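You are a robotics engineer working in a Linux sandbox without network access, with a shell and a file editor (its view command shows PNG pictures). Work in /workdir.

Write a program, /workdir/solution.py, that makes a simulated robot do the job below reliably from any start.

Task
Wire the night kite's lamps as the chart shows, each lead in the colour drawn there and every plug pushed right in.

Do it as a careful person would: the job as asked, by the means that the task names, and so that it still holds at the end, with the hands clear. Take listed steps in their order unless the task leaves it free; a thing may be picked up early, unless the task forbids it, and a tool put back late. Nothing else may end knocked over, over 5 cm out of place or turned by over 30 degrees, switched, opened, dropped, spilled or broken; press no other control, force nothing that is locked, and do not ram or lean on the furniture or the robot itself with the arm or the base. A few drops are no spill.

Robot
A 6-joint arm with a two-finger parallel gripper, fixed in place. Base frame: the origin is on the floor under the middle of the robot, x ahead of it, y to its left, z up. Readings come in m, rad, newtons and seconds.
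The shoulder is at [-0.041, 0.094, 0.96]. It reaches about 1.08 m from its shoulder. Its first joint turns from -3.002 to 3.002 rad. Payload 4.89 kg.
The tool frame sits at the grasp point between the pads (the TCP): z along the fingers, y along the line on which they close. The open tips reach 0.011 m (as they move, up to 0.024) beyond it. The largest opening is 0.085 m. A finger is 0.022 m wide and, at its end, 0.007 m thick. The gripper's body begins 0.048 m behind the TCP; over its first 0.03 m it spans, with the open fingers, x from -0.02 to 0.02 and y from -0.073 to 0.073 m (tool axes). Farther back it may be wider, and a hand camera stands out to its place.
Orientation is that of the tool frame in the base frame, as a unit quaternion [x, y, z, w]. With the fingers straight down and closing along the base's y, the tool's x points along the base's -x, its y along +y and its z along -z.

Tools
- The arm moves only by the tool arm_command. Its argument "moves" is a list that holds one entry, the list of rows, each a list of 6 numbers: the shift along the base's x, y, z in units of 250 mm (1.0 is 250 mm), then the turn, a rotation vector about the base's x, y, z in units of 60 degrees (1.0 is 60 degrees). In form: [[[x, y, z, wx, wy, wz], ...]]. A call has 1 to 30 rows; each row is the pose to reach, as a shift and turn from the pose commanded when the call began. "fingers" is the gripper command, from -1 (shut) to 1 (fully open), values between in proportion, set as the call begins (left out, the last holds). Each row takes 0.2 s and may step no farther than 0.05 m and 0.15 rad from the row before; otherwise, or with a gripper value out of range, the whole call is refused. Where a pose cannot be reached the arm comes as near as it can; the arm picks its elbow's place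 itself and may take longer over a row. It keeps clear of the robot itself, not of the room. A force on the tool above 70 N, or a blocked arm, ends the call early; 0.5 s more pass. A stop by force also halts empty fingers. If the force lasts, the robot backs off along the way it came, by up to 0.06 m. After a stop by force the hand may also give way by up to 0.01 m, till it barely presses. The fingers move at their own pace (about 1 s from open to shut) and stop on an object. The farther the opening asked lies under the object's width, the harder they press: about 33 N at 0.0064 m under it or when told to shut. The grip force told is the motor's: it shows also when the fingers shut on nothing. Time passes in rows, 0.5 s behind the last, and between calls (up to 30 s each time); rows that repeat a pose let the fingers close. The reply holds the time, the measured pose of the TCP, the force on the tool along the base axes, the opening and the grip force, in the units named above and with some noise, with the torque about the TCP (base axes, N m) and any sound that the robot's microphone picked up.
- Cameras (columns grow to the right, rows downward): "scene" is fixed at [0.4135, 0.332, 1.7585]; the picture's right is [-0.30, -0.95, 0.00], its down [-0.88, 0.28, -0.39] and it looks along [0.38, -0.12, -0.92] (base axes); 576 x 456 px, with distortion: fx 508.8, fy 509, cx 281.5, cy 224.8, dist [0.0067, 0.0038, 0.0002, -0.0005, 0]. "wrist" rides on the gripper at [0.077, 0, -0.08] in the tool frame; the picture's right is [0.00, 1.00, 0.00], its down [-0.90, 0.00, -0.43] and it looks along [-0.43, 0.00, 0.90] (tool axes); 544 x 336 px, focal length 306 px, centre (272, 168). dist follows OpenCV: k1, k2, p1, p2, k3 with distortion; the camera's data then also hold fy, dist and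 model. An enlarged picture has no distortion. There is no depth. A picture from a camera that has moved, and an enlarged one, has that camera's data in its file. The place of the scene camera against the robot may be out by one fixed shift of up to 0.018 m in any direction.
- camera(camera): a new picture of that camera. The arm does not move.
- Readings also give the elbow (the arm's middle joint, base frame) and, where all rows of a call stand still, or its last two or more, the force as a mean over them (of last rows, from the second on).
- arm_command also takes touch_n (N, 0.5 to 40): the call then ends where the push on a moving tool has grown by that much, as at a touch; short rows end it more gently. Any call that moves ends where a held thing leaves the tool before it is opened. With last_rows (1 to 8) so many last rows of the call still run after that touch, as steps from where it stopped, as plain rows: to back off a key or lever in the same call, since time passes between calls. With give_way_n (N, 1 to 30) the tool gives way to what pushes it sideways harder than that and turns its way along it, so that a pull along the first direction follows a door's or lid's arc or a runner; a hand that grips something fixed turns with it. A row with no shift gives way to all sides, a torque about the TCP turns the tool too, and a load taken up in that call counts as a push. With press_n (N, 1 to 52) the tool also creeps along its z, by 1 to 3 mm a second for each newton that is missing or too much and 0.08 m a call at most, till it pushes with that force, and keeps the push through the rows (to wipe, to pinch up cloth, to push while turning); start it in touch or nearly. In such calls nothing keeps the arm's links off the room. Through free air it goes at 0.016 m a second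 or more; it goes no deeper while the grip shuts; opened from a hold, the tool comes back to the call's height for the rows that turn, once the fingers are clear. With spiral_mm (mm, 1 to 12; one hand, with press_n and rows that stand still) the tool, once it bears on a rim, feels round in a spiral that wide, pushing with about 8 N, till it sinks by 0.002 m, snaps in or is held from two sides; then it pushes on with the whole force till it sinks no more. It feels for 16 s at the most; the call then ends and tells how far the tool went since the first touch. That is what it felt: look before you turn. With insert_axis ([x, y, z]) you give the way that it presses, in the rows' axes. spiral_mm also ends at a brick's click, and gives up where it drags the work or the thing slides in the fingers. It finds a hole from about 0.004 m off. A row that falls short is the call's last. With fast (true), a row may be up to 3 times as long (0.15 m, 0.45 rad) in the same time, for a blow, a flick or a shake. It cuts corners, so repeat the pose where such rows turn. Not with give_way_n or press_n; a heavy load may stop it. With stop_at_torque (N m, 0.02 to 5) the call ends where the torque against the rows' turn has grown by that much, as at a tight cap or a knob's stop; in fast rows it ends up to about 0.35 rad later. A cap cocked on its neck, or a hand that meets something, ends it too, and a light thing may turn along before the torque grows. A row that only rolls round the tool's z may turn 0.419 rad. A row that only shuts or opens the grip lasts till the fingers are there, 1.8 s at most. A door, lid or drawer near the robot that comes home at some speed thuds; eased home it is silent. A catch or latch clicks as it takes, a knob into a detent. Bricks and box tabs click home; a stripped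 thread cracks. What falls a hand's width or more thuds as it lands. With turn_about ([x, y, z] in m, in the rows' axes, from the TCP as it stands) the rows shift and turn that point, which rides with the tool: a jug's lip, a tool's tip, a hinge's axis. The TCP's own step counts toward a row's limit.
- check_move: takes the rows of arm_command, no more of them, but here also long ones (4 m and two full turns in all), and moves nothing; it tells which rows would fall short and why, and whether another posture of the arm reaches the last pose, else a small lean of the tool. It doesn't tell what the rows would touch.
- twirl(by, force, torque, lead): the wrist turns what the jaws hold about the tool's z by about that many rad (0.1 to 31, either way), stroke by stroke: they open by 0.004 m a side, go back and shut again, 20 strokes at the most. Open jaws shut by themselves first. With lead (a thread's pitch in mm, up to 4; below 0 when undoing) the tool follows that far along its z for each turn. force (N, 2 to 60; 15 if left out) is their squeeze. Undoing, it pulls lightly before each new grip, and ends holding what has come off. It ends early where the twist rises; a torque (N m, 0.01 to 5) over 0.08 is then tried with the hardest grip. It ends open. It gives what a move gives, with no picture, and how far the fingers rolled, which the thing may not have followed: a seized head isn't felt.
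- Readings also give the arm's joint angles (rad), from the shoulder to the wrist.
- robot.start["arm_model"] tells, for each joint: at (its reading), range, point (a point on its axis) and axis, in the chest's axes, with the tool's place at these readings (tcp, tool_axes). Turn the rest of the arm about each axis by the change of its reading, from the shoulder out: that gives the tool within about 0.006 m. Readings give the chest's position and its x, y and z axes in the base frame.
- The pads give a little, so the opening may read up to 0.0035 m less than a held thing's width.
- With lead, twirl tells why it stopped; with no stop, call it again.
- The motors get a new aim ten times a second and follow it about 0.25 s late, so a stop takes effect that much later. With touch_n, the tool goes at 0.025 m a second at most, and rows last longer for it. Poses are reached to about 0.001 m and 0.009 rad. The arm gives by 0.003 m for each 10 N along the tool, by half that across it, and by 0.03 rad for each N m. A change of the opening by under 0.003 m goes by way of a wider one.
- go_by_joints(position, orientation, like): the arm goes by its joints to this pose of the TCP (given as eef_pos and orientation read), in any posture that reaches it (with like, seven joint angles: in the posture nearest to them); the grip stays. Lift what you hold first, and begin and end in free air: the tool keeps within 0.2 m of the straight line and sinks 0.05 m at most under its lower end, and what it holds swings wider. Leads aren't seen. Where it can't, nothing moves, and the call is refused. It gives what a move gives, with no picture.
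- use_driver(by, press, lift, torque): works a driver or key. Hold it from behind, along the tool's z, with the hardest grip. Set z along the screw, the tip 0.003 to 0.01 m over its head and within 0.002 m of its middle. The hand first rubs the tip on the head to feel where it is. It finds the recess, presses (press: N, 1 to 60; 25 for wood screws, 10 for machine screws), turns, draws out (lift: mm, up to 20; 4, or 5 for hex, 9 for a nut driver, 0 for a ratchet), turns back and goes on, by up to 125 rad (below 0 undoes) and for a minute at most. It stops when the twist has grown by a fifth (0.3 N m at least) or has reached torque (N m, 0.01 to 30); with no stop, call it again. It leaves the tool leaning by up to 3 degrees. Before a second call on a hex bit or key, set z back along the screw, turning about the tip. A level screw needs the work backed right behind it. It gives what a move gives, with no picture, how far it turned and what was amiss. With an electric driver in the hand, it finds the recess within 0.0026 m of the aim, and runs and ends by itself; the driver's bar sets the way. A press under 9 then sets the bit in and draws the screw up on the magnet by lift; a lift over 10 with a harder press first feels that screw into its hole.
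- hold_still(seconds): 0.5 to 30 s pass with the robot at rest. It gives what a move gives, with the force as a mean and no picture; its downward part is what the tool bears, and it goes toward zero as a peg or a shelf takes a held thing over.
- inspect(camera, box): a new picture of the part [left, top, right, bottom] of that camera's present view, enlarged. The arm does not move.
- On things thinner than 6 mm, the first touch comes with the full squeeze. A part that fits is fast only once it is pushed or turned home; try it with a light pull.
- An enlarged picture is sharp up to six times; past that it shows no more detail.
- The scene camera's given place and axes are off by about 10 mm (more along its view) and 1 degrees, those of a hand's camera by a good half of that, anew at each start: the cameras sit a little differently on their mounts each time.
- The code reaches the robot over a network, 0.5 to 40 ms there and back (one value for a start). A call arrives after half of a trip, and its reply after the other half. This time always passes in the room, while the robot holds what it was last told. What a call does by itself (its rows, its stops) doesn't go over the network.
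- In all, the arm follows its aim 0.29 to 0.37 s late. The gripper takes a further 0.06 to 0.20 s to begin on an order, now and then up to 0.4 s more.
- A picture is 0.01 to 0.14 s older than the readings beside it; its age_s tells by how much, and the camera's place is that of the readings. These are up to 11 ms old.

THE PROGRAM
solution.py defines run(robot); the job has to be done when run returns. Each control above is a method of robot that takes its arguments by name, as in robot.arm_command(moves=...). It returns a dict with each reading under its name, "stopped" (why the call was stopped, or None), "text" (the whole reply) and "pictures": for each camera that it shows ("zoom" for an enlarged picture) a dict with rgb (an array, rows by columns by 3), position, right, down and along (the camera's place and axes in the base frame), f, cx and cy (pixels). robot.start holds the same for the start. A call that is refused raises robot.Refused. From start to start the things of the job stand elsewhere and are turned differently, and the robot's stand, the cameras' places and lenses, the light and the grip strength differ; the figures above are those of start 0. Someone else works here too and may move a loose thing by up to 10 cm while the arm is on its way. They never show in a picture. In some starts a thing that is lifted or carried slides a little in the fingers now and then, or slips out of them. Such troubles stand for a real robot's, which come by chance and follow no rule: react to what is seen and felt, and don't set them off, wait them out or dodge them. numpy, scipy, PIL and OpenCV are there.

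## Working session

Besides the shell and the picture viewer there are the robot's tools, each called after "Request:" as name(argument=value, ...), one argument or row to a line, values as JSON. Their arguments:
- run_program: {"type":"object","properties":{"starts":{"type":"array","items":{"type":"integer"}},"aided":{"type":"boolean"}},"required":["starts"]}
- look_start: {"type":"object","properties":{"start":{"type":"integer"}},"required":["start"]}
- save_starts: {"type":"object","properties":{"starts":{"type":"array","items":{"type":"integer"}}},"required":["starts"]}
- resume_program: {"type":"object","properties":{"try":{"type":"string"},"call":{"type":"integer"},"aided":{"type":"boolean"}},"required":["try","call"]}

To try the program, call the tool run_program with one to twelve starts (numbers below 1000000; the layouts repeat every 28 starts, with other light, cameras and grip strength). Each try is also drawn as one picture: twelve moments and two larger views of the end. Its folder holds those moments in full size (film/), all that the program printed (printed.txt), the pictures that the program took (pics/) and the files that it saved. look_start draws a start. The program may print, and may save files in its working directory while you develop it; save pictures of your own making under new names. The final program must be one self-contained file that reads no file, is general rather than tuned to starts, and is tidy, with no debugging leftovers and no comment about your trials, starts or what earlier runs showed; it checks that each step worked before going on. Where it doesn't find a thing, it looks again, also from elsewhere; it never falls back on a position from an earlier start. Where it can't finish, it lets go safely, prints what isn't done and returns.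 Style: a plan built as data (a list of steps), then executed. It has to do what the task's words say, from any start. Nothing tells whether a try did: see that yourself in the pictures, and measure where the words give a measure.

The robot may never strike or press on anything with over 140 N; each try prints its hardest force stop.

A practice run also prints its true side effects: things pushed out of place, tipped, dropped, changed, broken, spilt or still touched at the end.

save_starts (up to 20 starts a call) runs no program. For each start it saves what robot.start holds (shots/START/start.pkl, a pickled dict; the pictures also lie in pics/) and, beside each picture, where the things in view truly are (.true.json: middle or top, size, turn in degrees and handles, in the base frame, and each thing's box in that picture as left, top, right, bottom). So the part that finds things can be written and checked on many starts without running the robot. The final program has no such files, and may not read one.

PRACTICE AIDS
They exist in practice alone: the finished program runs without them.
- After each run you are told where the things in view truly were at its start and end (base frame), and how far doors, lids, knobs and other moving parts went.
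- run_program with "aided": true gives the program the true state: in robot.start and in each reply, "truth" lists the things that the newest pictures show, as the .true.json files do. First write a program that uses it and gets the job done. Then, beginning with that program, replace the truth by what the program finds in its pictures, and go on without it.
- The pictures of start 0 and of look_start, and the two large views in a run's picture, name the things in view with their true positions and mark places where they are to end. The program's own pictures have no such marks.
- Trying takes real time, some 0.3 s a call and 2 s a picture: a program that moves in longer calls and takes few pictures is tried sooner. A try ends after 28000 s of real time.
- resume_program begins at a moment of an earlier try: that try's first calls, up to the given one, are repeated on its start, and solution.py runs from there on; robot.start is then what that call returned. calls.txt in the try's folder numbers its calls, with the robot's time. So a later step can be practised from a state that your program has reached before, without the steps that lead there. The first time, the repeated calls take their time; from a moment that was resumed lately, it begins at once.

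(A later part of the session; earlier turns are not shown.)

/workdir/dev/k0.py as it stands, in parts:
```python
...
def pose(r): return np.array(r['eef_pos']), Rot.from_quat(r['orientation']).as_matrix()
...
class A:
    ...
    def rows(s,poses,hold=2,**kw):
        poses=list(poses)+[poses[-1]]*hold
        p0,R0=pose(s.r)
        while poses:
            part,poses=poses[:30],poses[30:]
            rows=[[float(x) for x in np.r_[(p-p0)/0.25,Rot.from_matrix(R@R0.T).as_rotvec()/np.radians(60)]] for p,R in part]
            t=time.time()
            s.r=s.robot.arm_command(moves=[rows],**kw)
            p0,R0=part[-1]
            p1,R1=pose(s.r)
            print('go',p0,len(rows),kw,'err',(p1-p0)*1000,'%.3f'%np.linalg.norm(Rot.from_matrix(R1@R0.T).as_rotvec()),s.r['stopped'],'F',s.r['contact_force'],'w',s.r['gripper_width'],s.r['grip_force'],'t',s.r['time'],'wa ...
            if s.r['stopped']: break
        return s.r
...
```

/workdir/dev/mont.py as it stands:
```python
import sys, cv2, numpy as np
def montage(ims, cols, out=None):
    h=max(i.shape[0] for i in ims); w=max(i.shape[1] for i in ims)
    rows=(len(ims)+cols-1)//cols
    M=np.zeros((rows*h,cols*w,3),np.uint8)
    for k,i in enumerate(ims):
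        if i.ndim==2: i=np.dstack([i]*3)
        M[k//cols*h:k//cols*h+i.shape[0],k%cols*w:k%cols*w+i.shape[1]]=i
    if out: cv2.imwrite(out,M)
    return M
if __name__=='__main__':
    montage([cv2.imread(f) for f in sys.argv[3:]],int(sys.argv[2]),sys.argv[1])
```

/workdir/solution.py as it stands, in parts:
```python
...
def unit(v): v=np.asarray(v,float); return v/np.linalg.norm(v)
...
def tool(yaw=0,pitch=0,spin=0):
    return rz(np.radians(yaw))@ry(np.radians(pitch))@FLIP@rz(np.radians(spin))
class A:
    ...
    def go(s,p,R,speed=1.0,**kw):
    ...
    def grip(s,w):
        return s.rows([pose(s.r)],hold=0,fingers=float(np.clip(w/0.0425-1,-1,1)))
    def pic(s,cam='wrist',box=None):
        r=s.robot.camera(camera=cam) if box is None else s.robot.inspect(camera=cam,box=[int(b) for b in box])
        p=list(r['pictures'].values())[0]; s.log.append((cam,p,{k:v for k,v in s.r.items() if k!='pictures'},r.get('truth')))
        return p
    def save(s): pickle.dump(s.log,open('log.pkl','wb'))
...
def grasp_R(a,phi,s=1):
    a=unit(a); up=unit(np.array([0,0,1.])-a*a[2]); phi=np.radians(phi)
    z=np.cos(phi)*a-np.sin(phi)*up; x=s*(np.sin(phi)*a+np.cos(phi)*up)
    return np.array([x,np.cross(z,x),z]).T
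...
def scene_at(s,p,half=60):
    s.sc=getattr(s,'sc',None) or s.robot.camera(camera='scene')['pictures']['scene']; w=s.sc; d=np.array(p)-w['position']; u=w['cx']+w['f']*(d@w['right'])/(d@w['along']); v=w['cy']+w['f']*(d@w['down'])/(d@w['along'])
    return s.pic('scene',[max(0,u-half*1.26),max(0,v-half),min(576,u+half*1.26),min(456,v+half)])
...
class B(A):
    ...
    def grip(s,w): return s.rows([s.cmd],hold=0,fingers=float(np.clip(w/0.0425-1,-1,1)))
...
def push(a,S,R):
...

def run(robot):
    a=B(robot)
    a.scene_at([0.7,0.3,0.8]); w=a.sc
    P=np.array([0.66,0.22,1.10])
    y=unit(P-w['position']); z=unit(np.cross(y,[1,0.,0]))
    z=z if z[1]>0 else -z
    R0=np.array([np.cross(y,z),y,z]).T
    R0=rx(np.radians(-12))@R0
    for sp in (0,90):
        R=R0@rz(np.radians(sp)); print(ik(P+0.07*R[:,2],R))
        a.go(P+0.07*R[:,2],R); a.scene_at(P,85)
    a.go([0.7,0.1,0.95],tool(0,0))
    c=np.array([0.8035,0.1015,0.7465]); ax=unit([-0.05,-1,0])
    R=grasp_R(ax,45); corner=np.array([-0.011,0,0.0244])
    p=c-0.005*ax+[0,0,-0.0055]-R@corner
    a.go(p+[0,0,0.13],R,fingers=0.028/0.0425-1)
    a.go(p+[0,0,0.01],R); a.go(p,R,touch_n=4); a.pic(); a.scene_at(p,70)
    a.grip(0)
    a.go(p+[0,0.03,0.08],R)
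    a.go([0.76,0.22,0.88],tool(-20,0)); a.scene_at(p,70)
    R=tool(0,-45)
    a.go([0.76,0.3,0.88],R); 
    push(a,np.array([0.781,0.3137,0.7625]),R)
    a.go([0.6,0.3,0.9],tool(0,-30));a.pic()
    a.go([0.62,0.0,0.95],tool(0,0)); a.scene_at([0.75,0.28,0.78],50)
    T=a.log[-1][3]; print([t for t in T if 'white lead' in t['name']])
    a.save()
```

View /workdir/v/a.png

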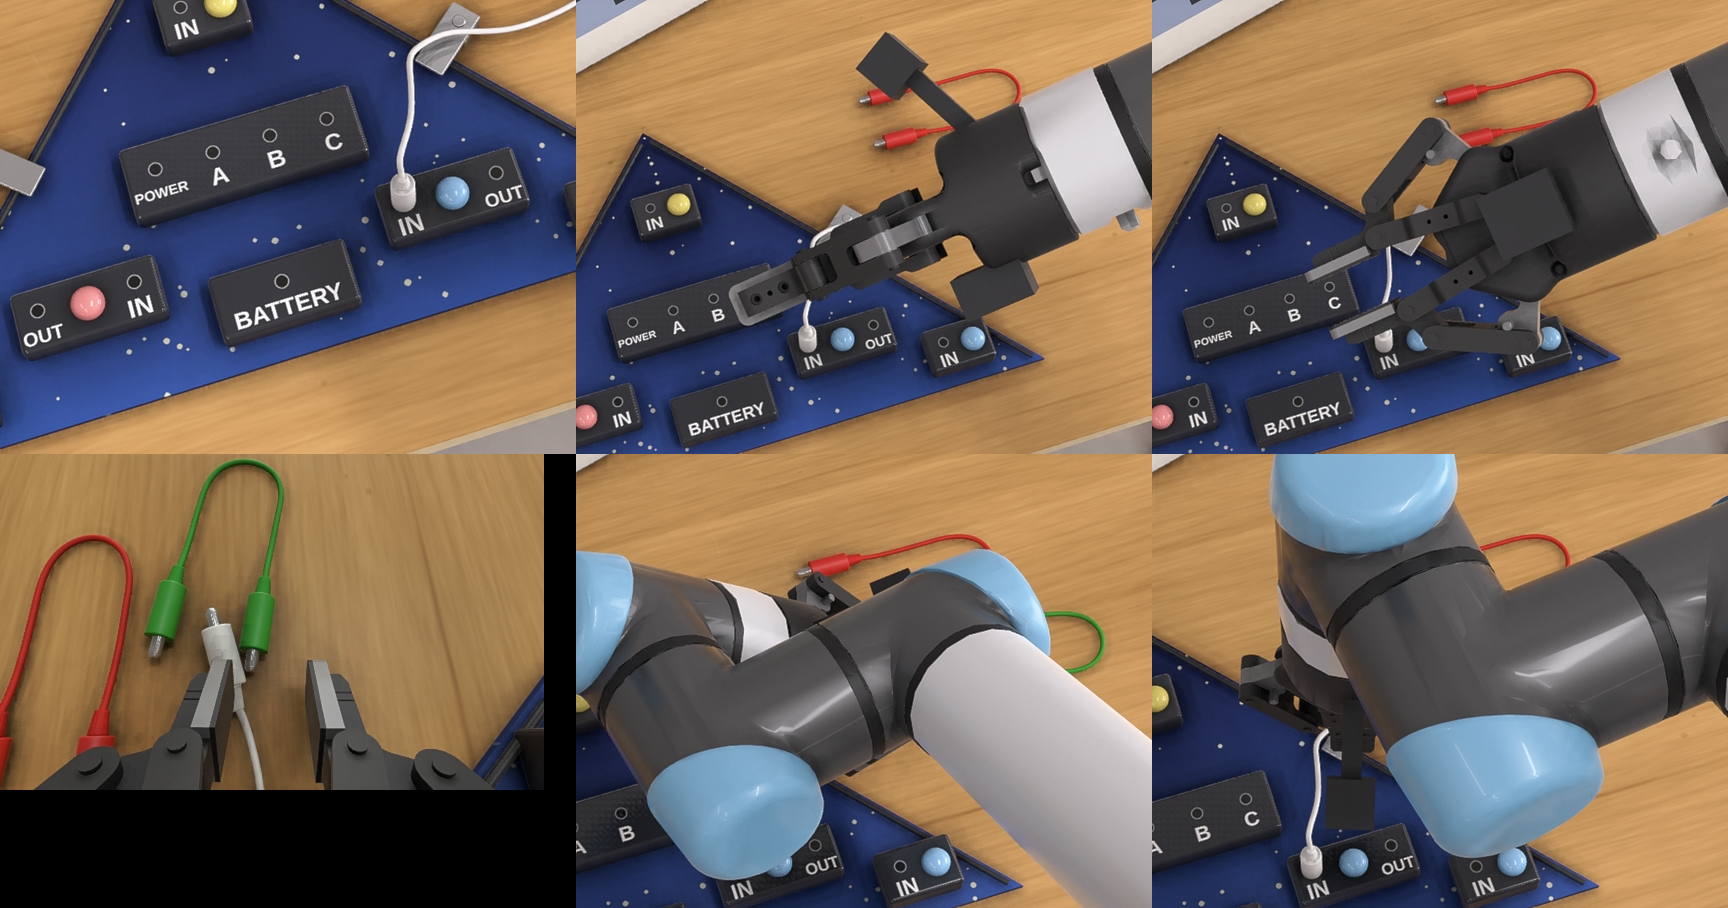

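```bash
cd /workdir; cat > dev/t1.py <<'E'
import sys; sys.path.insert(0,'dev')
from k0 import *
L=pickle.load(open('runs/009_start0/log.pkl','rb'))
for l in L:
    if l[3]: print(l[2]['time'],[t['centre'] for t in l[3] if t['name']=='white plug' and t['centre'][1]<0.2])
ims=[]
for l,ax in ((L[1],0),(L[2],1)):
    p,R=pose(l[2]); w=l[1]; s=0.0004
    gz=np.arange(0.04,-0.22,-s); gx=np.arange(0.11,-0.09,-s); Z,X=np.meshgrid(gz,gx)
    Q=p+Z[...,None]*R[:,2]+X[...,None]*R[:,ax]-w['position']
    u=w['cx']+w['f']*(Q@w['right'])/(Q@w['along']); v=w['cy']+w['f']*(Q@w['down'])/(Q@w['along'])
    im=cv2.remap(w['rgb'][...,::-1].copy(),u.astype(np.float32),v.astype(np.float32),cv2.INTER_CUBIC)
    for t in np.arange(-0.2,0.041,0.02):
        c=int(round((0.04-t)/s)); im[::4,c]=255; cv2.putText(im,'%d'%round(t*1000),(c-12,12),0,0.4,(0,255,255))
    for t in np.arange(-0.08,0.11,0.02):
        c=int(round((0.11-t)/s)); im[c,::4]=255; cv2.putText(im,'%d'%round(t*1000),(0,c),0,0.4,(0,255,255))
    ims.append(im)
cv2.imwrite('v/a.png',np.hstack(ims))
E
python3 dev/t1.py
```

```text
45.4 [[0.824, 0.088, 0.746]]
51.1 [[0.824, 0.088, 0.746]]
59.8 [[0.824, 0.088, 0.746]]
70.8 [[0.824, 0.088, 0.748]]
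70.8 [[0.824, 0.088, 0.748]]
77.6 [[0.816, 0.088, 0.747]]
90.7 [[0.816, 0.088, 0.747]]
92.4 [[0.816, 0.088, 0.747]]
94.7 [[0.816, 0.088, 0.747]]
```

View /workdir/v/a.png

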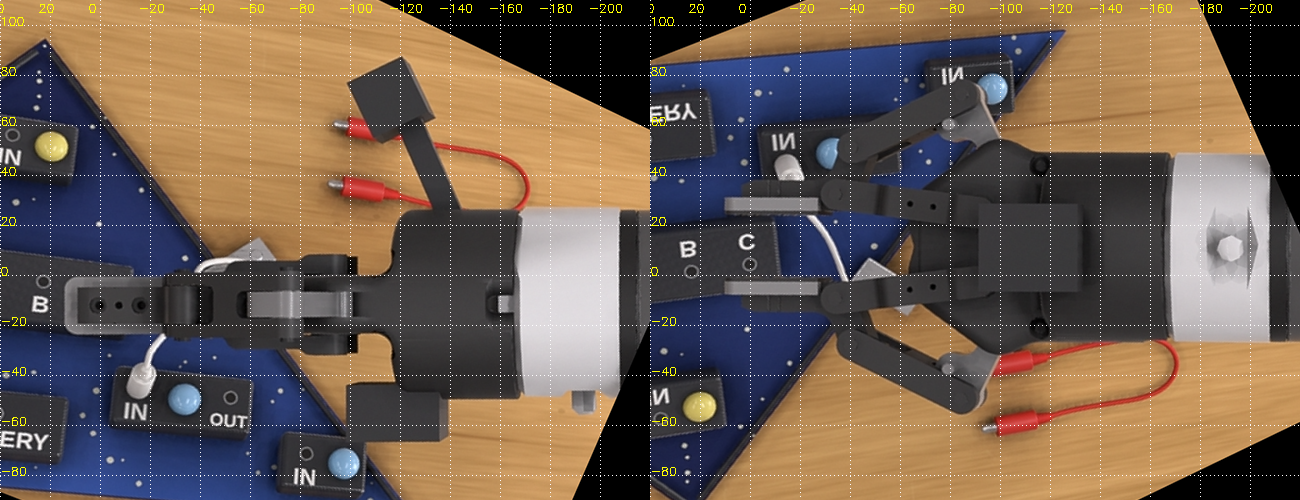

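```bash
cd /workdir
python3 - <<'E'
s=open('solution.py').read()
s=s[:s.index('def run')]+'''
def run(robot):
    a=B(robot)
    a.scene_at([0.78,0.15,0.78]); T=a.log[-1][3]
    c=np.array([t['centre'] for t in T if t['name']=='white plug' and t['centre'][1]<0.2][0]); c[2]=0.7465
    k=np.array([t['corners'] for t in T if t['name']=='white lead' and t['centre'][1]<0.4][0]); k=k[np.argmin(np.linalg.norm(k-c,axis=1))]
    ax=unit((c-k)*[1,1,0]); print(c,k,ax)
    R=grasp_R(ax,45); corner=np.array([-0.011,0,0.0244])
    p=c-0.005*ax+[0,0,-0.0055]-R@corner
    a.go(p+[0,0,0.13],R,fingers=0.026/0.0425-1)
    a.go(p+[0,0,0.01],R); a.go(p,R,touch_n=4); a.pic()
    a.grip(0)
    a.go(p+[0,0.03,0.08],R)
    a.go([0.76,0.22,0.88],tool(-20,0))
    R=tool(0,-45)
    a.go([0.76,0.3,0.88],R); a.pic()
    push(a,np.array([0.781,0.3137,0.7625]),R)
    a.go([0.6,0.3,0.9],tool(0,-30));a.pic()
    a.go([0.62,0.0,0.95],tool(0,0)); a.scene_at([0.75,0.28,0.78],50)
    T=a.log[-1][3]; print([t for t in T if 'white lead' in t['name']])
    a.save()
'''
open('solution.py','w').write(s)
E
```

```text
(no output)
```

Request:
resume_program(
  try="runs/008_start0",
  call=35,
  aided=true,
)

```text
start 0: the program ran to its end; ended at 76 s after 23 calls; force stops 0; side effects: none; picture: runs/010_start0/film.png
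truly, at the start (base frame, m): red lead middle [0.894, 0.061, 0.742]; red plug middle [0.875, 0.13, 0.746], turned 138.0 degrees; red plug middle [0.917, 0.129, 0.746], turned 75.0 degrees; yellow lead middle [0.754, 0.607, 0.742]; yellow plug middle [0.769, 0.544, 0.746], turned 19.0 degrees; yellow plug middle [0.81, 0.551, 0.746], turned -178.0 degrees; white lead middle [0.739, -0.027, 0.742]; white plug middle [0.686, 0.032, 0.746], turned -169.0 degrees; white plug middle [0.724, 0.05, 0.746], turned 67.0 degrees; white lead middle [0.858, 0.628, 0.742]; white plug middle [0.883, 0.553, 0.746], turned 73.0 degrees; white plug middle [0.918, 0.576, 0.746], turned -162.0 degrees; green lead middle [0.819, 0.006, 0.742]; green plug middle [0.81, 0.072, 0.746], turned 150.0 degrees; green plug middle [0.851, 0.064, 0.746], turned 14.0 degrees; green lead middle [0.745, 0.717, 0.742]
truly, at the end (base frame, m): red lead middle [0.894, 0.061, 0.742]; red plug middle [0.875, 0.13, 0.746], turned 138.0 degrees; red plug middle [0.917, 0.129, 0.746], turned 75.0 degrees; yellow lead middle [0.754, 0.607, 0.742]; yellow plug middle [0.769, 0.544, 0.746], turned 19.0 degrees; yellow plug middle [0.81, 0.551, 0.746], turned -178.0 degrees; white lead middle [0.789, 0.201, 0.772]; white plug middle [0.824, 0.088, 0.746], turned -170.0 degrees; white plug middle [0.724, 0.256, 0.775], turned 0.0 degrees; white lead middle [0.858, 0.628, 0.742]; white plug middle [0.883, 0.553, 0.746], turned 73.0 degrees; white plug middle [0.918, 0.576, 0.746], turned -162.0 degrees; green lead middle [0.819, 0.005, 0.742]; green plug middle [0.809, 0.071, 0.746], turned 9.0 degrees; green plug middle [0.851, 0.064, 0.747], turned 81.0 degrees; green lead middle [0.745, 0.717, 0.742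]
ped in row 3': 'the held thing left the tool; the commanded pose is now the measured one'}
go [0.76 0.22 0.88] 19 {} err [ 0.6 -1.9 -3.5] 0.007 F [-1.2, -0.1, 0.3] [0.02, -0.02, 0.02] w 0.0 26.6 {}
go [0.76 0.3  0.88] 8 {} err [-0.4 -2.1 -2.4] 0.004 F [0.3, 0.1, -0.2] [0.01, 0.03, 0.02] w 0.0 27.1 {}
go [0.7615 0.3137 0.8494] 3 {} err [-1.  -2.9 -3.2] 0.004 F [-0.2, 0.6, 0.1] [0.03, -0.01, 0.02] w 0.0 27.3 {}
go [0.7615 0.3137 0.8034] 2 {} err [-1.8 -1.6 -2.6] 0.004 F [0.8, -0.5, -0.5] [0.01, 0.02, -0.01] w 0.0 26.9 {}
go [0.7615 0.3137 0.8014] 2 {} err [-1.8 -1.5 -2.6] 0.004 F [0.9, -0.2, 0.5] [0.0, -0.01, 0.01] w 0.0 26.5 {}
go [0.7615 0.3137 0.7754] 13 {'touch_n': 16} err [ 0.2 -1.4 11.2] 0.013 F [-1.1, 0.0, 0.8] [0.01, -0.02, 0.0] w 0.0 26.6 {'stopped in row 12': "the force on the tool changed by as much as was asked; the commanded pose now lies on the row's line, as far along as the tool got"}
time: 67.9
eef_pos: [0.7617, 0.3123, 0.7866]
orientation: [-0.001, 0.922, 0.003, 0.388]
contact_force: [-1.1, 0.0, 0.8]
wrist_torque: [0.01, -0.02, 0.0]
gripper_width: 0.0
grip_force: 26.6
joint angles: [0.311, 0.895, 0.0, 1.724, 3.391, 1.785, 0.222]
elbow: [0.3732, 0.1101, 1.2253]
joints allow a turn about the tool's z of: [2.793, -3.142]
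chest position: [0.0, 0.0002, 0.9601]
chest axes: [[1.0, 0.0, 0.0], [0.0, 1.0, 0.0], [0.0, 0.0, 1.0]]
stopped in row 12: the force on the tool changed by as much as was asked; the commanded pose now lies on the row's line, as far along as the tool got
depth [ 0.1998 -1.4    -2.7997]
go [0.7617 0.3123 0.7876] 2 {} err [ 0.2  0.  -0.8] 0.011 F [0.3, -0.6, -0.4] [0.0, -0.02, 0.02] w 0.0 26.9 {}
go [0.7617 0.3123 0.7876] 1 {'fingers': -0.43529411764705883} err [ 0.1  0.  -0.8] 0.011 F [0.2, 0.3, 1.1] [-0.01, 0.04, -0.02] w 0.0238 0.1 {'mean force': [-0.06, 0.08, 0.36]}
go [0.7193 0.3123 0.83  ] 3 {} err [-1.5  1.1  0.6] 0.011 F [0.7, -0.1, -0.6] [-0.01, 0.0, 0.01] w 0.0238 0.1 {}
go [0.6 0.3 0.9] 5 {} err [-2.1  0.5 -1. ] 0.008 F [0.1, -0.7, -1.0] [-0.01, -0.02, 0.0] w 0.0238 0.0 {}
go [0.62 0.   0.95] 8 {} err [-1.3  0.6  1.4] 0.008 F [0.5, 0.0, 0.1] [0.01, 0.0, 0.0] w 0.0238 0.1 {}
[{'name': 'white lead', 'centre': [0.789, 0.201, 0.772], 'corners': [[0.729, 0.256, 0.807], [0.725, 0.256, 0.796], [0.82, 0.108, 0.746], [0.82, 0.108, 0.746]], 'top_z': 0.812}, {'name': 'white lead', 'centre': [0.858, 0.628, 0.742], 'corners': [[0.847, 0.67, 0.742], [0.824, 0.655, 0.742], [0.871, 0.57, 0.746], [0.907, 0.593, 0.746]], 'top_z': 0.746}]
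```

```bash
cd /workdir; P=runs/010_start0/pics; python3 dev/mont.py v/a.png 3 $(ls $P/*.png | tail -6)
```

```text
(no output)
```

View /workdir/v/a.png

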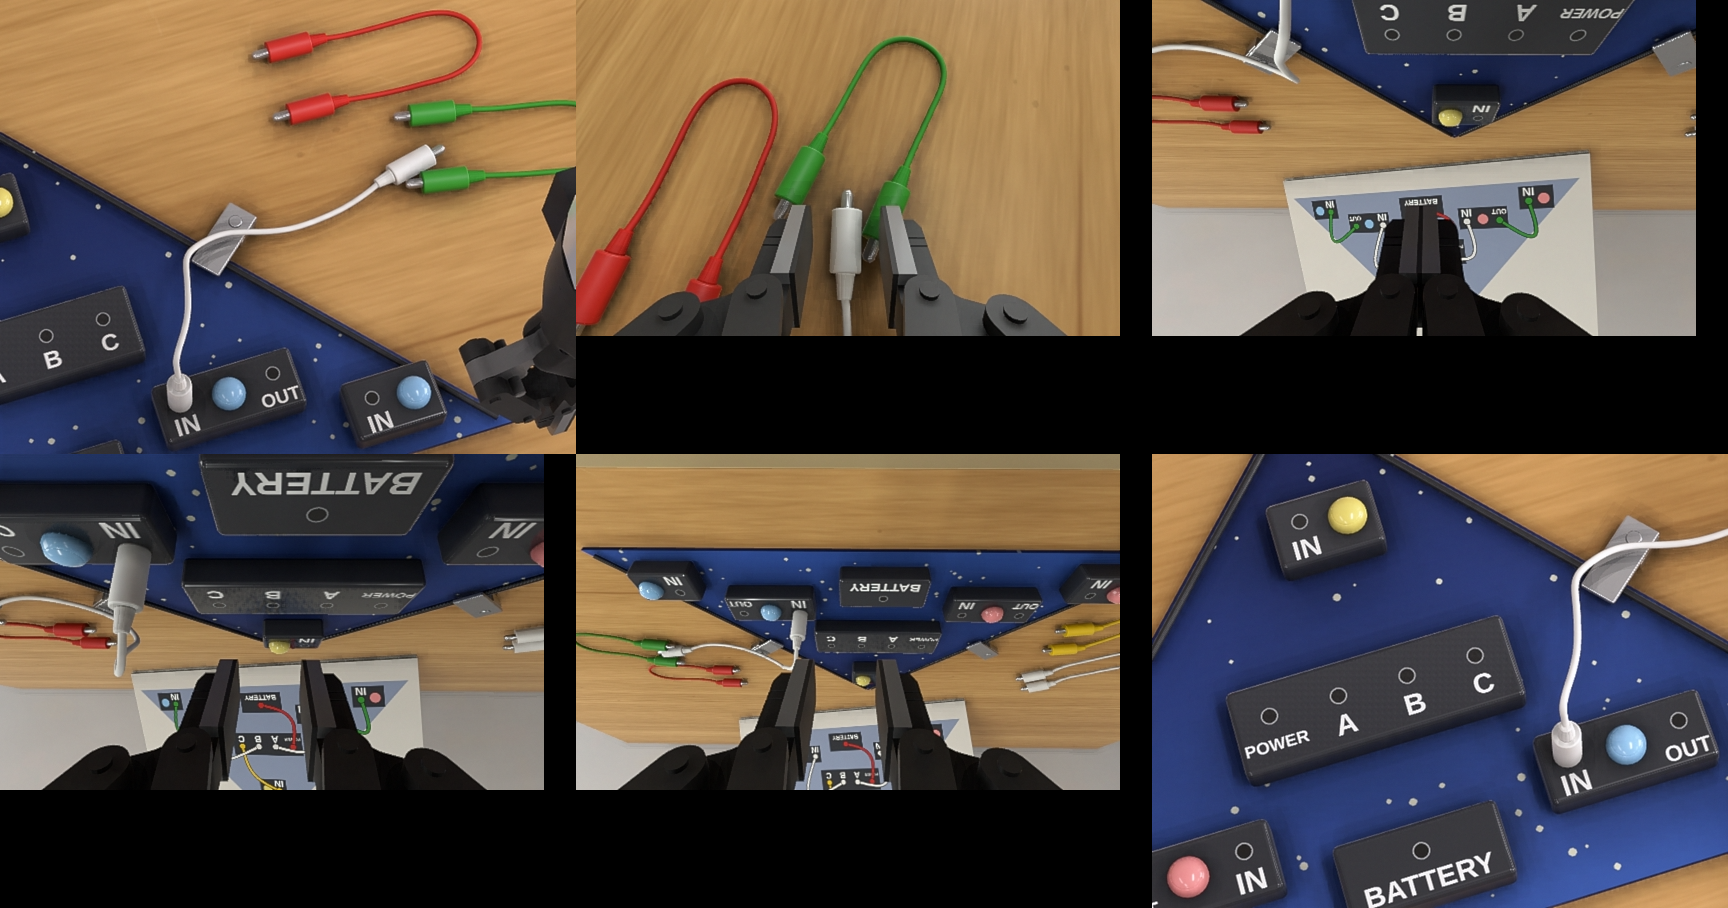

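```bash
cd /workdir; python3 - <<'E'
s=open('solution.py').read()
s=s.replace('''    a.scene_at([0.78,0.15,0.78]); T=a.log[-1][3]
''','''    S=np.array([0.7239,0.256,0.7625]); R=tool(0,-45)
    a.go([0.82,0.19,0.99],R); a.go([0.82,0.19,0.95],R,hold=8); a.go([0.78,0.2,0.89],R,speed=0.3); push(a,S,R)
    a.go([0.62,0.1,0.95],tool(0,0))
    a.scene_at([0.78,0.15,0.78]); T=a.log[-1][3]
''').replace("t['centre'][1]<0.2]","t['centre'][1]<0.4 and t['centre'][2]<0.77]").replace("a.go(p+[0,0.03,0.08],R)","a.go(p+[-0.03,0.0,0.08],R)")
open('solution.py','w').write(s)
E
```

```text
(no output)
```

Request:
resume_program(
  try="runs/006_start0",
  call=24,
  aided=true,
)

```text
start 0: the program ran to its end; ended at 79 s after 35 calls; force stops 0; side effects: none; picture: runs/011_start0/film.png
truly, at the start (base frame, m): red lead middle [0.894, 0.061, 0.742]; red plug middle [0.875, 0.13, 0.746], turned 138.0 degrees; red plug middle [0.917, 0.129, 0.746], turned 75.0 degrees; yellow lead middle [0.754, 0.607, 0.742]; yellow plug middle [0.769, 0.544, 0.746], turned 19.0 degrees; yellow plug middle [0.81, 0.551, 0.746], turned -178.0 degrees; white lead middle [0.739, -0.027, 0.742]; white plug middle [0.686, 0.032, 0.746], turned -169.0 degrees; white plug middle [0.724, 0.05, 0.746], turned 67.0 degrees; white lead middle [0.858, 0.628, 0.742]; white plug middle [0.883, 0.553, 0.746], turned 73.0 degrees; white plug middle [0.918, 0.576, 0.746], turned -162.0 degrees; green lead middle [0.819, 0.006, 0.742]; green plug middle [0.81, 0.072, 0.746], turned 150.0 degrees; green plug middle [0.851, 0.064, 0.746], turned 14.0 degrees; green lead middle [0.745, 0.717, 0.742]
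truly, at the end (base frame, m): red lead middle [0.894, 0.061, 0.742]; red plug middle [0.875, 0.13, 0.746], turned 138.0 degrees; red plug middle [0.917, 0.129, 0.746], turned 75.0 degrees; yellow lead middle [0.754, 0.607, 0.742]; yellow plug middle [0.769, 0.544, 0.746], turned 19.0 degrees; yellow plug middle [0.81, 0.551, 0.746], turned -178.0 degrees; white lead middle [0.741, 0.323, 0.818]; white plug middle [0.739, 0.338, 0.756], turned 121.0 degrees; white plug middle [0.724, 0.256, 0.779], turned 2.0 degrees; white lead middle [0.858, 0.628, 0.742]; white plug middle [0.883, 0.553, 0.746], turned 73.0 degrees; white plug middle [0.918, 0.576, 0.746], turned -162.0 degrees; green lead middle [0.818, 0.006, 0.742]; green plug middle [0.81, 0.072, 0.746], turned 124.0 degrees; green plug middle [0.851, 0.064, 0.746], turned 163.0 degrees; green lead middle [0.745, 0.717, 0.742]
, 0.01, 0.01] w 0.0129 33.0 {}
go [0.76 0.22 0.88] 19 {} err [ 0.7 -0.3 -1. ] 0.015 F [0.5, 0.6, 0.4] [0.0, 0.0, 0.01] w 0.0129 32.8 {}
go [0.76 0.3  0.88] 8 {} err [ 0.9 -0.6 -0.4] 0.012 F [0.3, -0.6, -0.4] [-0.01, -0.01, -0.02] w 0.0129 32.5 {}
go [0.7615 0.3137 0.8494] 3 {} err [-0.  -0.2 -0.8] 0.013 F [-0.1, -0.4, 0.6] [-0.03, 0.0, 0.0] w 0.0129 33.0 {}
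go [0.7615 0.3137 0.8034] 3 {} err [-0.6  0.8 -2. ] 0.015 F [0.3, 0.5, -0.2] [-0.01, 0.0, -0.01] w 0.0129 32.7 {}
go [0.7615 0.3137 0.8014] 2 {} err [ 0.4  0.3 -0.9] 0.015 F [0.1, -0.5, -0.8] [0.01, 0.03, 0.0] w 0.0129 32.6 {}
go [0.7615 0.3137 0.7754] 13 {'touch_n': 16} err [ 0.5  0.4 14.8] 0.004 F [1.2, -0.3, 1.4] [0.0, -0.06, -0.01] w 0.0129 32.9 {'heard': 'snap', 'stopped in row 12': "the force on the tool changed by as much as was asked; the commanded pose now lies on the row's line, as far along as the tool got"}
time: 71.5
eef_pos: [0.762, 0.3141, 0.7902]
orientation: [0.0, 0.924, 0.002, 0.383]
contact_force: [1.2, -0.3, 1.4]
wrist_torque: [0.0, -0.06, -0.01]
gripper_width: 0.0129
grip_force: 32.9
joint angles: [0.312, 0.885, 0.0, 1.721, 3.367, 1.785, 0.229]
elbow: [0.3709, 0.1092, 1.227]
joints allow a turn about the tool's z of: [2.793, -3.142]
chest position: [-0.0, -0.0001, 0.96]
chest axes: [[1.0, 0.0, 0.0], [0.0, 1.0, 0.0], [0.0, 0.0, 1.0]]
heard: snap
stopped in row 12: the force on the tool changed by as much as was asked; the commanded pose now lies on the row's line, as far along as the tool got
depth [0.4998 0.4    0.8003]
go [0.762  0.3141 0.7912] 2 {} err [ 0.3  0.1 -0.7] 0.012 F [1.0, 0.6, -1.8] [0.03, -0.03, 0.04] w 0.0129 32.9 {}
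go [0.762  0.3141 0.7912] 1 {'fingers': -0.43529411764705883} err [0.3 0.  0.2] 0.012 F [-0.9, 0.3, -0.9] [-0.01, 0.03, 0.0] w 0.0235 0.1 {'mean force': [-0.04, 0.24, -0.23]}
go [0.7196 0.3141 0.8336] 3 {} err [-1.2  0.1 -1.5] 0.012 F [0.8, 0.5, 0.0] [-0.01, 0.06, -0.03] w 0.0235 0.0 {}
go [0.6 0.3 0.9] 5 {} err [-0.7 -1.2  1. ] 0.013 F [-0.9, 0.0, 0.4] [0.02, -0.06, -0.01] w 0.0235 0.0 {'heard': 'pop'}
go [0.62 0.   0.95] 8 {} err [-2.4 -1.1  0.3] 0.012 F [-0.3, 0.4, 0.4] [0.02, -0.01, 0.01] w 0.0235 0.1 {}
[{'name': 'white lead', 'centre': [0.741, 0.323, 0.818], 'corners': [[0.74, 0.348, 0.842], [0.725, 0.255, 0.799], [0.727, 0.256, 0.807], [0.772, 0.359, 0.79]], 'top_z': 0.846}, {'name': 'white lead', 'centre': [0.858, 0.628, 0.742], 'corners': [[0.847, 0.67, 0.742], [0.824, 0.655, 0.742], [0.871, 0.57, 0.746], [0.907, 0.593, 0.746]], 'top_z': 0.746}]
```

```bash
cd /workdir; P=runs/011_start0/pics; python3 dev/mont.py v/a.png 3 $(ls $P/*.png | tail -6)
```

```text
(no output)
```

View /workdir/v/a.png

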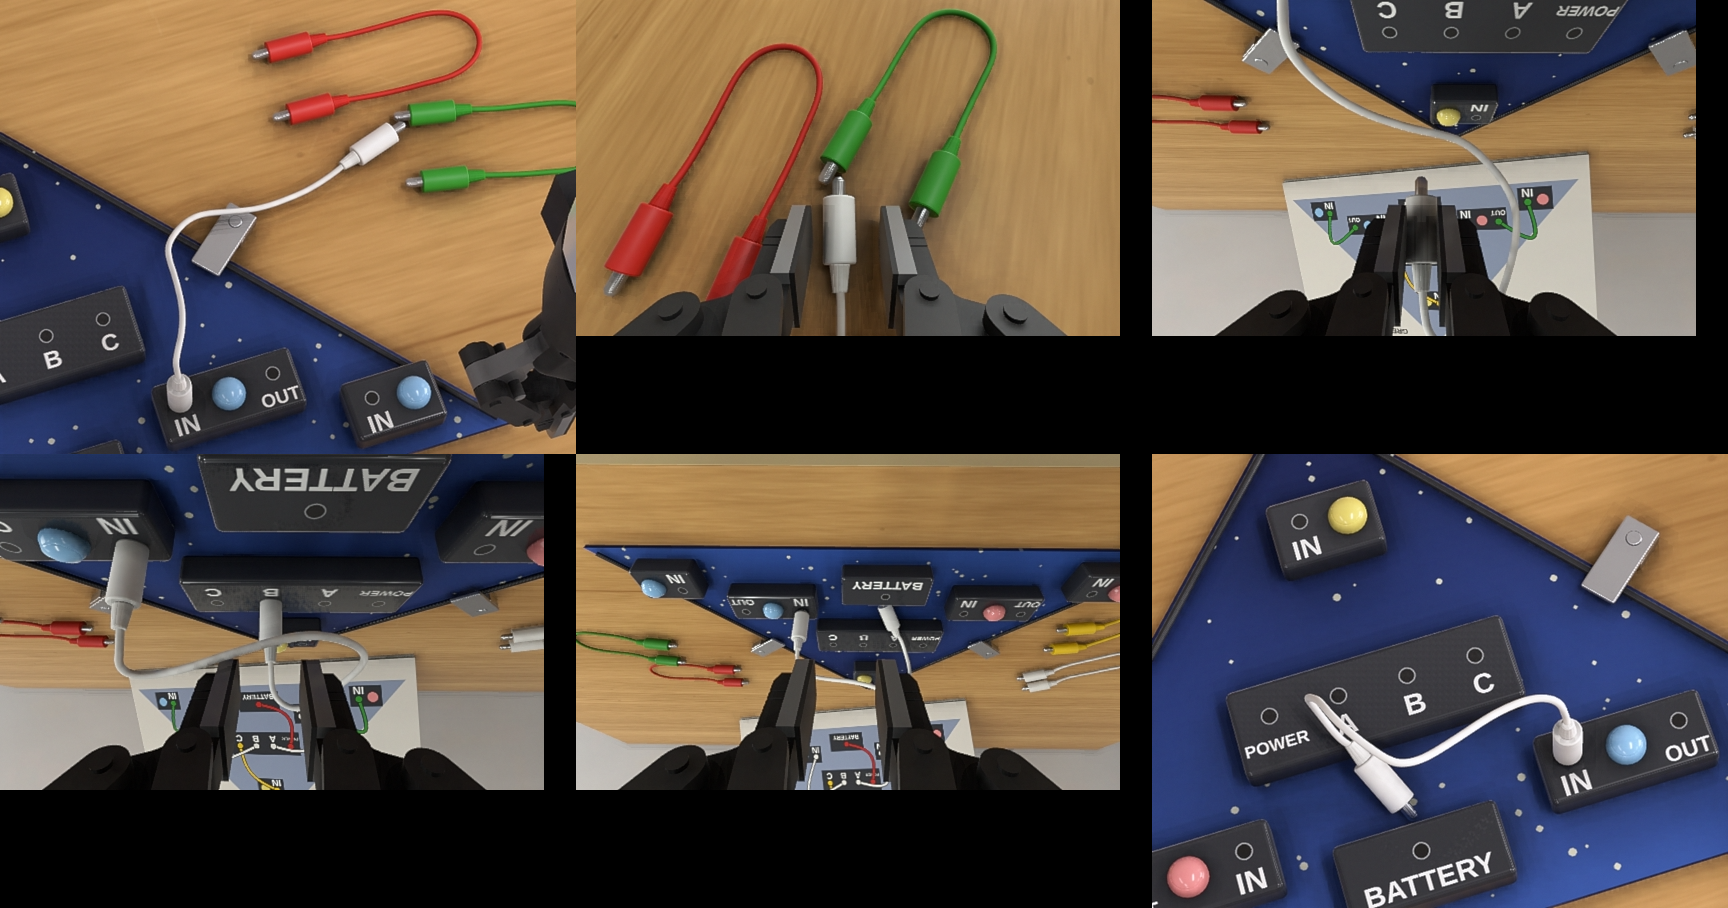

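```bash
cd /workdir
mkdir -p parts; cat > parts/10_geometry.py <<'E'
"""Wire the night kite's lamps as its chart shows."""
from dataclasses import dataclass, field

import cv2
import numpy as np
from scipy import ndimage
from scipy.optimize import least_squares
from scipy.spatial.transform import Rotation

UP = np.array([0.0, 0.0, 1.0])


class Trouble(Exception):
    """A step did not work out."""


def unit(v):
    v = np.asarray(v, float)
    return v / max(np.linalg.norm(v), 1e-12)


def rot_x(a):
    return np.array([[1, 0, 0], [0, np.cos(a), -np.sin(a)], [0, np.sin(a), np.cos(a)]])


def rot_y(a):
    return np.array([[np.cos(a), 0, np.sin(a)], [0, 1, 0], [-np.sin(a), 0, np.cos(a)]])


def rot_z(a):
    return np.array([[np.cos(a), -np.sin(a), 0], [np.sin(a), np.cos(a), 0], [0, 0, 1]])


def rotation(vector):
    return Rotation.from_rotvec(vector).as_matrix()


def turn_between(start, end):
    """Rotation vector, in the base frame, that takes one orientation to another."""
    return Rotation.from_matrix(end @ start.T).as_rotvec()


def heading(angle):
    return np.array([np.cos(angle), np.sin(angle), 0.0])


def bearing(v):
    return np.arctan2(v[1], v[0])


def wrap(angle):
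    return (angle + np.pi) % (2 * np.pi) - np.pi


def flat_distance(a, b):
    return np.linalg.norm((np.asarray(a) - b)[..., :2], axis=-1)


# ---------------------------------------------------------------- the arm's geometry

SHOULDER = np.array([0.06, 0.0, 0.96])
UPPER_ARM, FOREARM, SIDE_STEP, WRIST_LINK, HAND_LENGTH = 0.425, 0.392, 0.134, 0.1, 0.242
JOINT_LOW = np.array([-2.9, -1.55, 0.22, -1.05, 0.3, -3.0])
JOINT_HIGH = np.array([2.9, 1.85, 2.75, 4.65, 2.84, 3.0])
POINT_DOWN = np.diag([-1.0, 1.0, -1.0])
CAMERA_AT = np.array([0.077, 0.0, -0.08])
CAMERA_AXES = np.array([[0.0, -0.903, -0.43], [1.0, 0.0, 0.0], [0.0, -0.43, 0.903]])


def hand(yaw, pitch):
    """Fingers down and camera towards the robot, then pitched and yawed."""
    return rot_z(yaw) @ rot_y(pitch) @ POINT_DOWN


def arm_points(q):
    """Elbow, end of the forearm, first and second wrist joint, and the tool's axes."""
    plane = rot_z(q[0])
    wrist_axes = plane @ rot_y(q[1] + q[2] - q[3])
    elbow = SHOULDER + plane @ (UPPER_ARM * rot_y(q[1])[:, 2])
    forearm_end = elbow + plane @ (FOREARM * rot_y(q[1] + q[2])[:, 2])
    first = forearm_end + SIDE_STEP * plane[:, 1]
    second = first + WRIST_LINK * wrist_axes[:, 0]
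    return elbow, forearm_end, first, second, wrist_axes @ rot_x(np.pi / 2 - q[4]) @ POINT_DOWN @ rot_z(q[5])


def tool_pose(q):
    *_, wrist, axes = arm_points(q)
    return wrist + HAND_LENGTH * axes[:, 2], axes


def joints_for(position, axes, strict=True):
    """Joint angles of the elbow-up posture, or None if the pose is out of reach."""
    wrist = position - HAND_LENGTH * axes[:, 2] - SHOULDER
    radius = np.hypot(wrist[0], wrist[1])
    if radius < SIDE_STEP + 0.03:
        return None
    swing = bearing(wrist) - np.arcsin(SIDE_STEP / radius)
    plane = rot_z(swing)
    along, wrist = plane.T @ axes[:, 2], plane.T @ wrist
    side, pitch = -np.arcsin(np.clip(along[1], -1, 1)), np.arctan2(-along[0], -along[2])
    spin = (plane @ rot_y(pitch) @ rot_x(-side) @ POINT_DOWN).T @ axes
    out, high = wrist[0] - WRIST_LINK * np.cos(pitch), wrist[2] + WRIST_LINK * np.sin(pitch)
    cosine = (out ** 2 + high ** 2 - UPPER_ARM ** 2 - FOREARM ** 2) / (2 * UPPER_ARM * FOREARM)
    elbow = np.arccos(np.clip(cosine, -1, 1))
    lift = np.arctan2(out, high) - np.arctan2(FOREARM * np.sin(elbow), UPPER_ARM + FOREARM * np.cos(elbow))
    q = np.array([swing, lift, elbow, lift + elbow - pitch, side + np.pi / 2, np.arctan2(spin[1, 0], spin[0, 0])])
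    return None if strict and ((q < JOINT_LOW).any() or (q > JOINT_HIGH).any()) else q


# ---------------------------------------------------------------- pictures

class View:
    """A picture with the place, axes (right, down, along) and lens of its camera."""

    def __init__(self, picture, position, axes):
        self.rgb = np.ascontiguousarray(picture["rgb"])
        self.position, self.axes = position, axes
        self.focal = np.array([picture["f"], picture.get("fy", picture["f"])], float)
        self.centre = np.array([picture["cx"], picture["cy"]], float)
        self.size = np.array(self.rgb.shape[1::-1])
        if picture.get("dist") is not None:
            lens = np.array([[self.focal[0], 0, self.centre[0]], [0, self.focal[1], self.centre[1]], [0, 0, 1]])
            self.rgb = cv2.undistort(self.rgb, lens, np.array(picture["dist"], float))
        self.hidden = np.zeros(self.rgb.shape[:2], np.float32)
        self.cache = {}

    def depth(self, points):
        return (points - self.position) @ self.axes[:, 2]

    def project(self, points):
        local = (points - self.position) @ self.axes
        return local[..., :2] / np.maximum(local[..., 2:], 1e-3) * self.focal + self.centre

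    def ray(self, pixels):
        flat = (np.asarray(pixels, float) - self.centre) / self.focal
        return np.concatenate([flat, np.ones_like(flat[..., :1])], -1) @ self.axes.T

    def on_plane(self, pixels, height):
        ray = self.ray(pixels)
        return self.position + ray * (height - self.position[2]) / np.minimum(ray[..., 2:], -1e-6)

    def sample(self, image, points, outside=0.0):
        """The image's values where the points (rows by columns by 3) show."""
        return sample_pixels(image, self.project(points), outside)

    def sees(self, points):
        return self.sample(self.hidden, points, 1.0) < 0.05


def sample_pixels(image, pixels, outside=0.0):
    return cv2.remap(image, np.clip(pixels, -9999, 9999).astype(np.float32), None, cv2.INTER_LINEAR,
                     borderMode=cv2.BORDER_CONSTANT, borderValue=(outside,) * 4)


def camera_axes(picture):
    return Rotation.from_matrix(np.array([picture["right"], picture["down"], picture["along"]]).T).as_matrix()


def plane_grid(xs, ys, height):
    """Points of a level plane; rows run along x and columns along y."""
    x, y = np.meshgrid(xs, ys, indexing="ij")
    return np.dstack([x, y, np.full(x.shape, height)])
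E
cat > parts/20_kite.py <<'E'


# ---------------------------------------------------------------- the kite (x to its nose, y to its left)

USUAL_TABLE_HEIGHT = 0.74
BOX_HEIGHT = 0.0225
RING_RADIUS = 0.0035
SAIL = np.array([[0.165, 0.0], [-0.117, 0.245], [-0.117, -0.245]])
SOCKETS = {
    "POWER": (0.0, 0.048), "A": (0.0, 0.016), "B": (0.0, -0.016), "C": (0.0, -0.048),
    "BATTERY": (-0.080, 0.0), "nose IN": (0.088, 0.011),
    "left IN": (-0.057, 0.074), "left OUT": (-0.057, 0.126), "left tip IN": (-0.086, 0.172),
    "right IN": (-0.057, -0.074), "right OUT": (-0.057, -0.126), "right tip IN": (-0.086, -0.172),
}
BOXES = [(-0.024, 0.016, -0.064, 0.064), (-0.102, -0.066, -0.036, 0.036), (0.068, 0.100, -0.024, 0.024),
         (-0.077, -0.045, 0.061, 0.139), (-0.077, -0.045, -0.139, -0.061),
         (-0.106, -0.074, 0.159, 0.207), (-0.106, -0.074, -0.207, -0.159)]
LAMPS = [(-0.061, 0.100), (-0.061, -0.100), (-0.090, 0.194), (-0.090, -0.194), (0.084, -0.011)]


@dataclass
class Kite:
    origin: np.ndarray
    yaw: float

    @property
    def table(self):
        return self.origin[2]

    def to_base(self, points):
        return np.asarray(points, float) @ rot_z(self.yaw).T + self.origin

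    def to_kite(self, points):
        return (np.asarray(points, float) - self.origin) @ rot_z(self.yaw)

    def socket(self, name):
        return self.to_base([*SOCKETS[name], BOX_HEIGHT])


def find_sail(view):
    """The kite's rough pose from the dark blue of its sail, or None."""
    step, half = 0.004, 70
    xs, ys = np.arange(0.0, 1.4, step), np.arange(-0.7, 1.1, step)
    rgb = view.rgb.astype(np.float32) + 4
    blue = (rgb[..., 2] > 1.7 * rgb[..., 0]) & (rgb[..., 2] > 1.45 * rgb[..., 1])
    wood = (rgb[..., 0] > 1.4 * rgb[..., 2]) & (rgb[..., 1] > 1.1 * rgb[..., 2])
    votes = view.sample(blue.astype(np.float32) - wood, plane_grid(xs, ys, USUAL_TABLE_HEIGHT))
    best, found = 0.3, None
    for yaw in np.radians(np.arange(-180, 180, 3)):
        corners = SAIL @ rot_z(yaw)[:2, :2].T / step + half
        inside = cv2.fillPoly(np.zeros((2 * half + 1,) * 2, np.float32), [np.int32(corners[:, ::-1] * 16)], 1, shift=4)
        rim = cv2.dilate(inside, np.ones((7, 7))) - inside
        match = cv2.filter2D(votes, -1, (inside - rim) / (inside + rim).sum(), borderType=cv2.BORDER_CONSTANT)
        row, column = np.unravel_index(match.argmax(), match.shape)
        if match[row, column] > best:
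            best, found = match[row, column], Kite(np.array([xs[row], ys[column], USUAL_TABLE_HEIGHT]), yaw)
    return found


def ring_match(view, points, step):
    """How well a socket's bright ring fits at each point of a level grid."""
    offsets = np.arange(-round(0.006 / step), round(0.006 / step) + 1) * step
    ring = np.exp(-((np.hypot(*np.meshgrid(offsets, offsets)) - RING_RADIUS) / 0.0008) ** 2).astype(np.float32)
    grey = view.sample(view.rgb.astype(np.float32).mean(2), points)
    grey += np.random.default_rng(0).normal(0, 1, grey.shape).astype(np.float32)
    match = np.pad(cv2.matchTemplate(grey, ring, cv2.TM_CCOEFF_NORMED), len(offsets) // 2)
    return match * view.sees(points)


def find_sockets(view, rough):
    """The kite's pose at which the pattern of its sockets fits the rings in the view, or None."""
    step, slack = 0.0005, 80
    xs, ys = np.arange(-0.17, 0.17, step), np.arange(-0.25, 0.25, step)
    match = ring_match(view, rough.to_base(plane_grid(xs, ys, BOX_HEIGHT)), step)
    match = cv2.GaussianBlur(cv2.dilate(np.clip(match - 0.4, 0, 0.4), np.ones((11, 11))), (0, 0), 2)
    best, found = 6 * 0.3, None
    for yaw in np.radians(np.arange(-7, 7, 0.5)):
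        cells = np.int32((np.array(list(SOCKETS.values())) @ rot_z(yaw)[:2, :2].T - [xs[0], ys[0]]) / step)
        total = sum(match[r - slack:r + slack, c - slack:c + slack] for r, c in cells)
        row, column = np.unravel_index(total.argmax(), total.shape)
        if total[row, column] > best:
            best = total[row, column]
            found = Kite(rough.to_base([(row - slack) * step, (column - slack) * step, 0]), rough.yaw + yaw)
    return found


def find_ring(view, near, slack):
    """The pixel of the socket's ring that lies within slack of a point, or None."""
    step = 0.00025
    offsets = np.arange(-slack - 0.006, slack + 0.006, step)
    grid = near + plane_grid(offsets, offsets, 0)
    match = ring_match(view, grid, step)
    row, column = np.unravel_index(match.argmax(), match.shape)
    if match[row, column] < 0.65:
        return None
    weight = np.clip(match[row - 3:row + 4, column - 3:column + 4] - 0.8 * match[row, column], 0, None)
    return view.project(np.tensordot(weight, grid[row - 3:row + 4, column - 3:column + 4], 2) / weight.sum())
E
cat > dev/t2.py <<'E'
import pickle,json,sys
exec(open('parts/10_geometry.py').read()+open('parts/20_kite.py').read())
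sys.path.insert(0,'dev'); from mont import montage
np.set_printoptions(precision=3,suppress=True,linewidth=200)
ims=[];KS={}
for s in range(28):
    d=pickle.load(open(f'shots/{s}/start.pkl','rb')); p=d['pictures']['scene']
    v=View(p,p['position'],camera_axes(p)); k=find_sail(v)
    if k is None: print(s,None); continue
    KS[s]=(k.origin,k.yaw)
    print(s,k.origin[:2],round(np.degrees(k.yaw)),end=' | ')
    im=v.sample(v.rgb,k.to_base(plane_grid(np.arange(0.4,-0.24,-0.003),np.arange(0.6,-0.6,-0.003),0)))[...,::-1].copy()
    for x in (0.2,0.25): im[int((0.4-x)/0.003),::3]=(0,0,255)
    im[::3,200]=(0,0,255)
    cv2.putText(im,str(s),(0,20),0,0.7,(255,255,0)); ims.append(im)
montage(ims,5,'v/a.png'); pickle.dump(KS,open('dev/kites.pkl','wb'))
E
python3 dev/t2.py
```

```text
0 [0.768 0.312] 0 | 1 [0.584 0.372] 0 | 2 [0.68  0.316] 0 | 3 [0.688 0.308] 0 | 4 [0.744 0.216] 0 | 5 [0.644 0.164] 0 | 6 [0.684 0.28 ] 0 | 7 [0.736 0.256] 0 | 8 None
9 [0.632 0.28 ] 0 | 10 [0.704 0.268] 0 | 11 [0.652 0.224] 0 | 12 [0.576 0.3  ] 0 | 13 [0.604 0.368] 0 | 14 [0.78  0.184] 0 | 15 [0.672 0.296] 0 | 16 [0.708 0.276] 0 | 17 [0.66  0.292] 0 | 18 [0.652 0.232] 0 | 19 [0.752 0.284] 0 | 20 [0.668 0.328] 0 | 21 [0.58  0.244] 0 | 22 [0.592 0.296] 0 | 23 [0.62  0.268] 0 | 24 [0.632 0.288] 0 | 25 [0.704 0.296] 0 | 26 [0.74  0.168] 0 | 27 [0.644 0.256] 0 | 
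```

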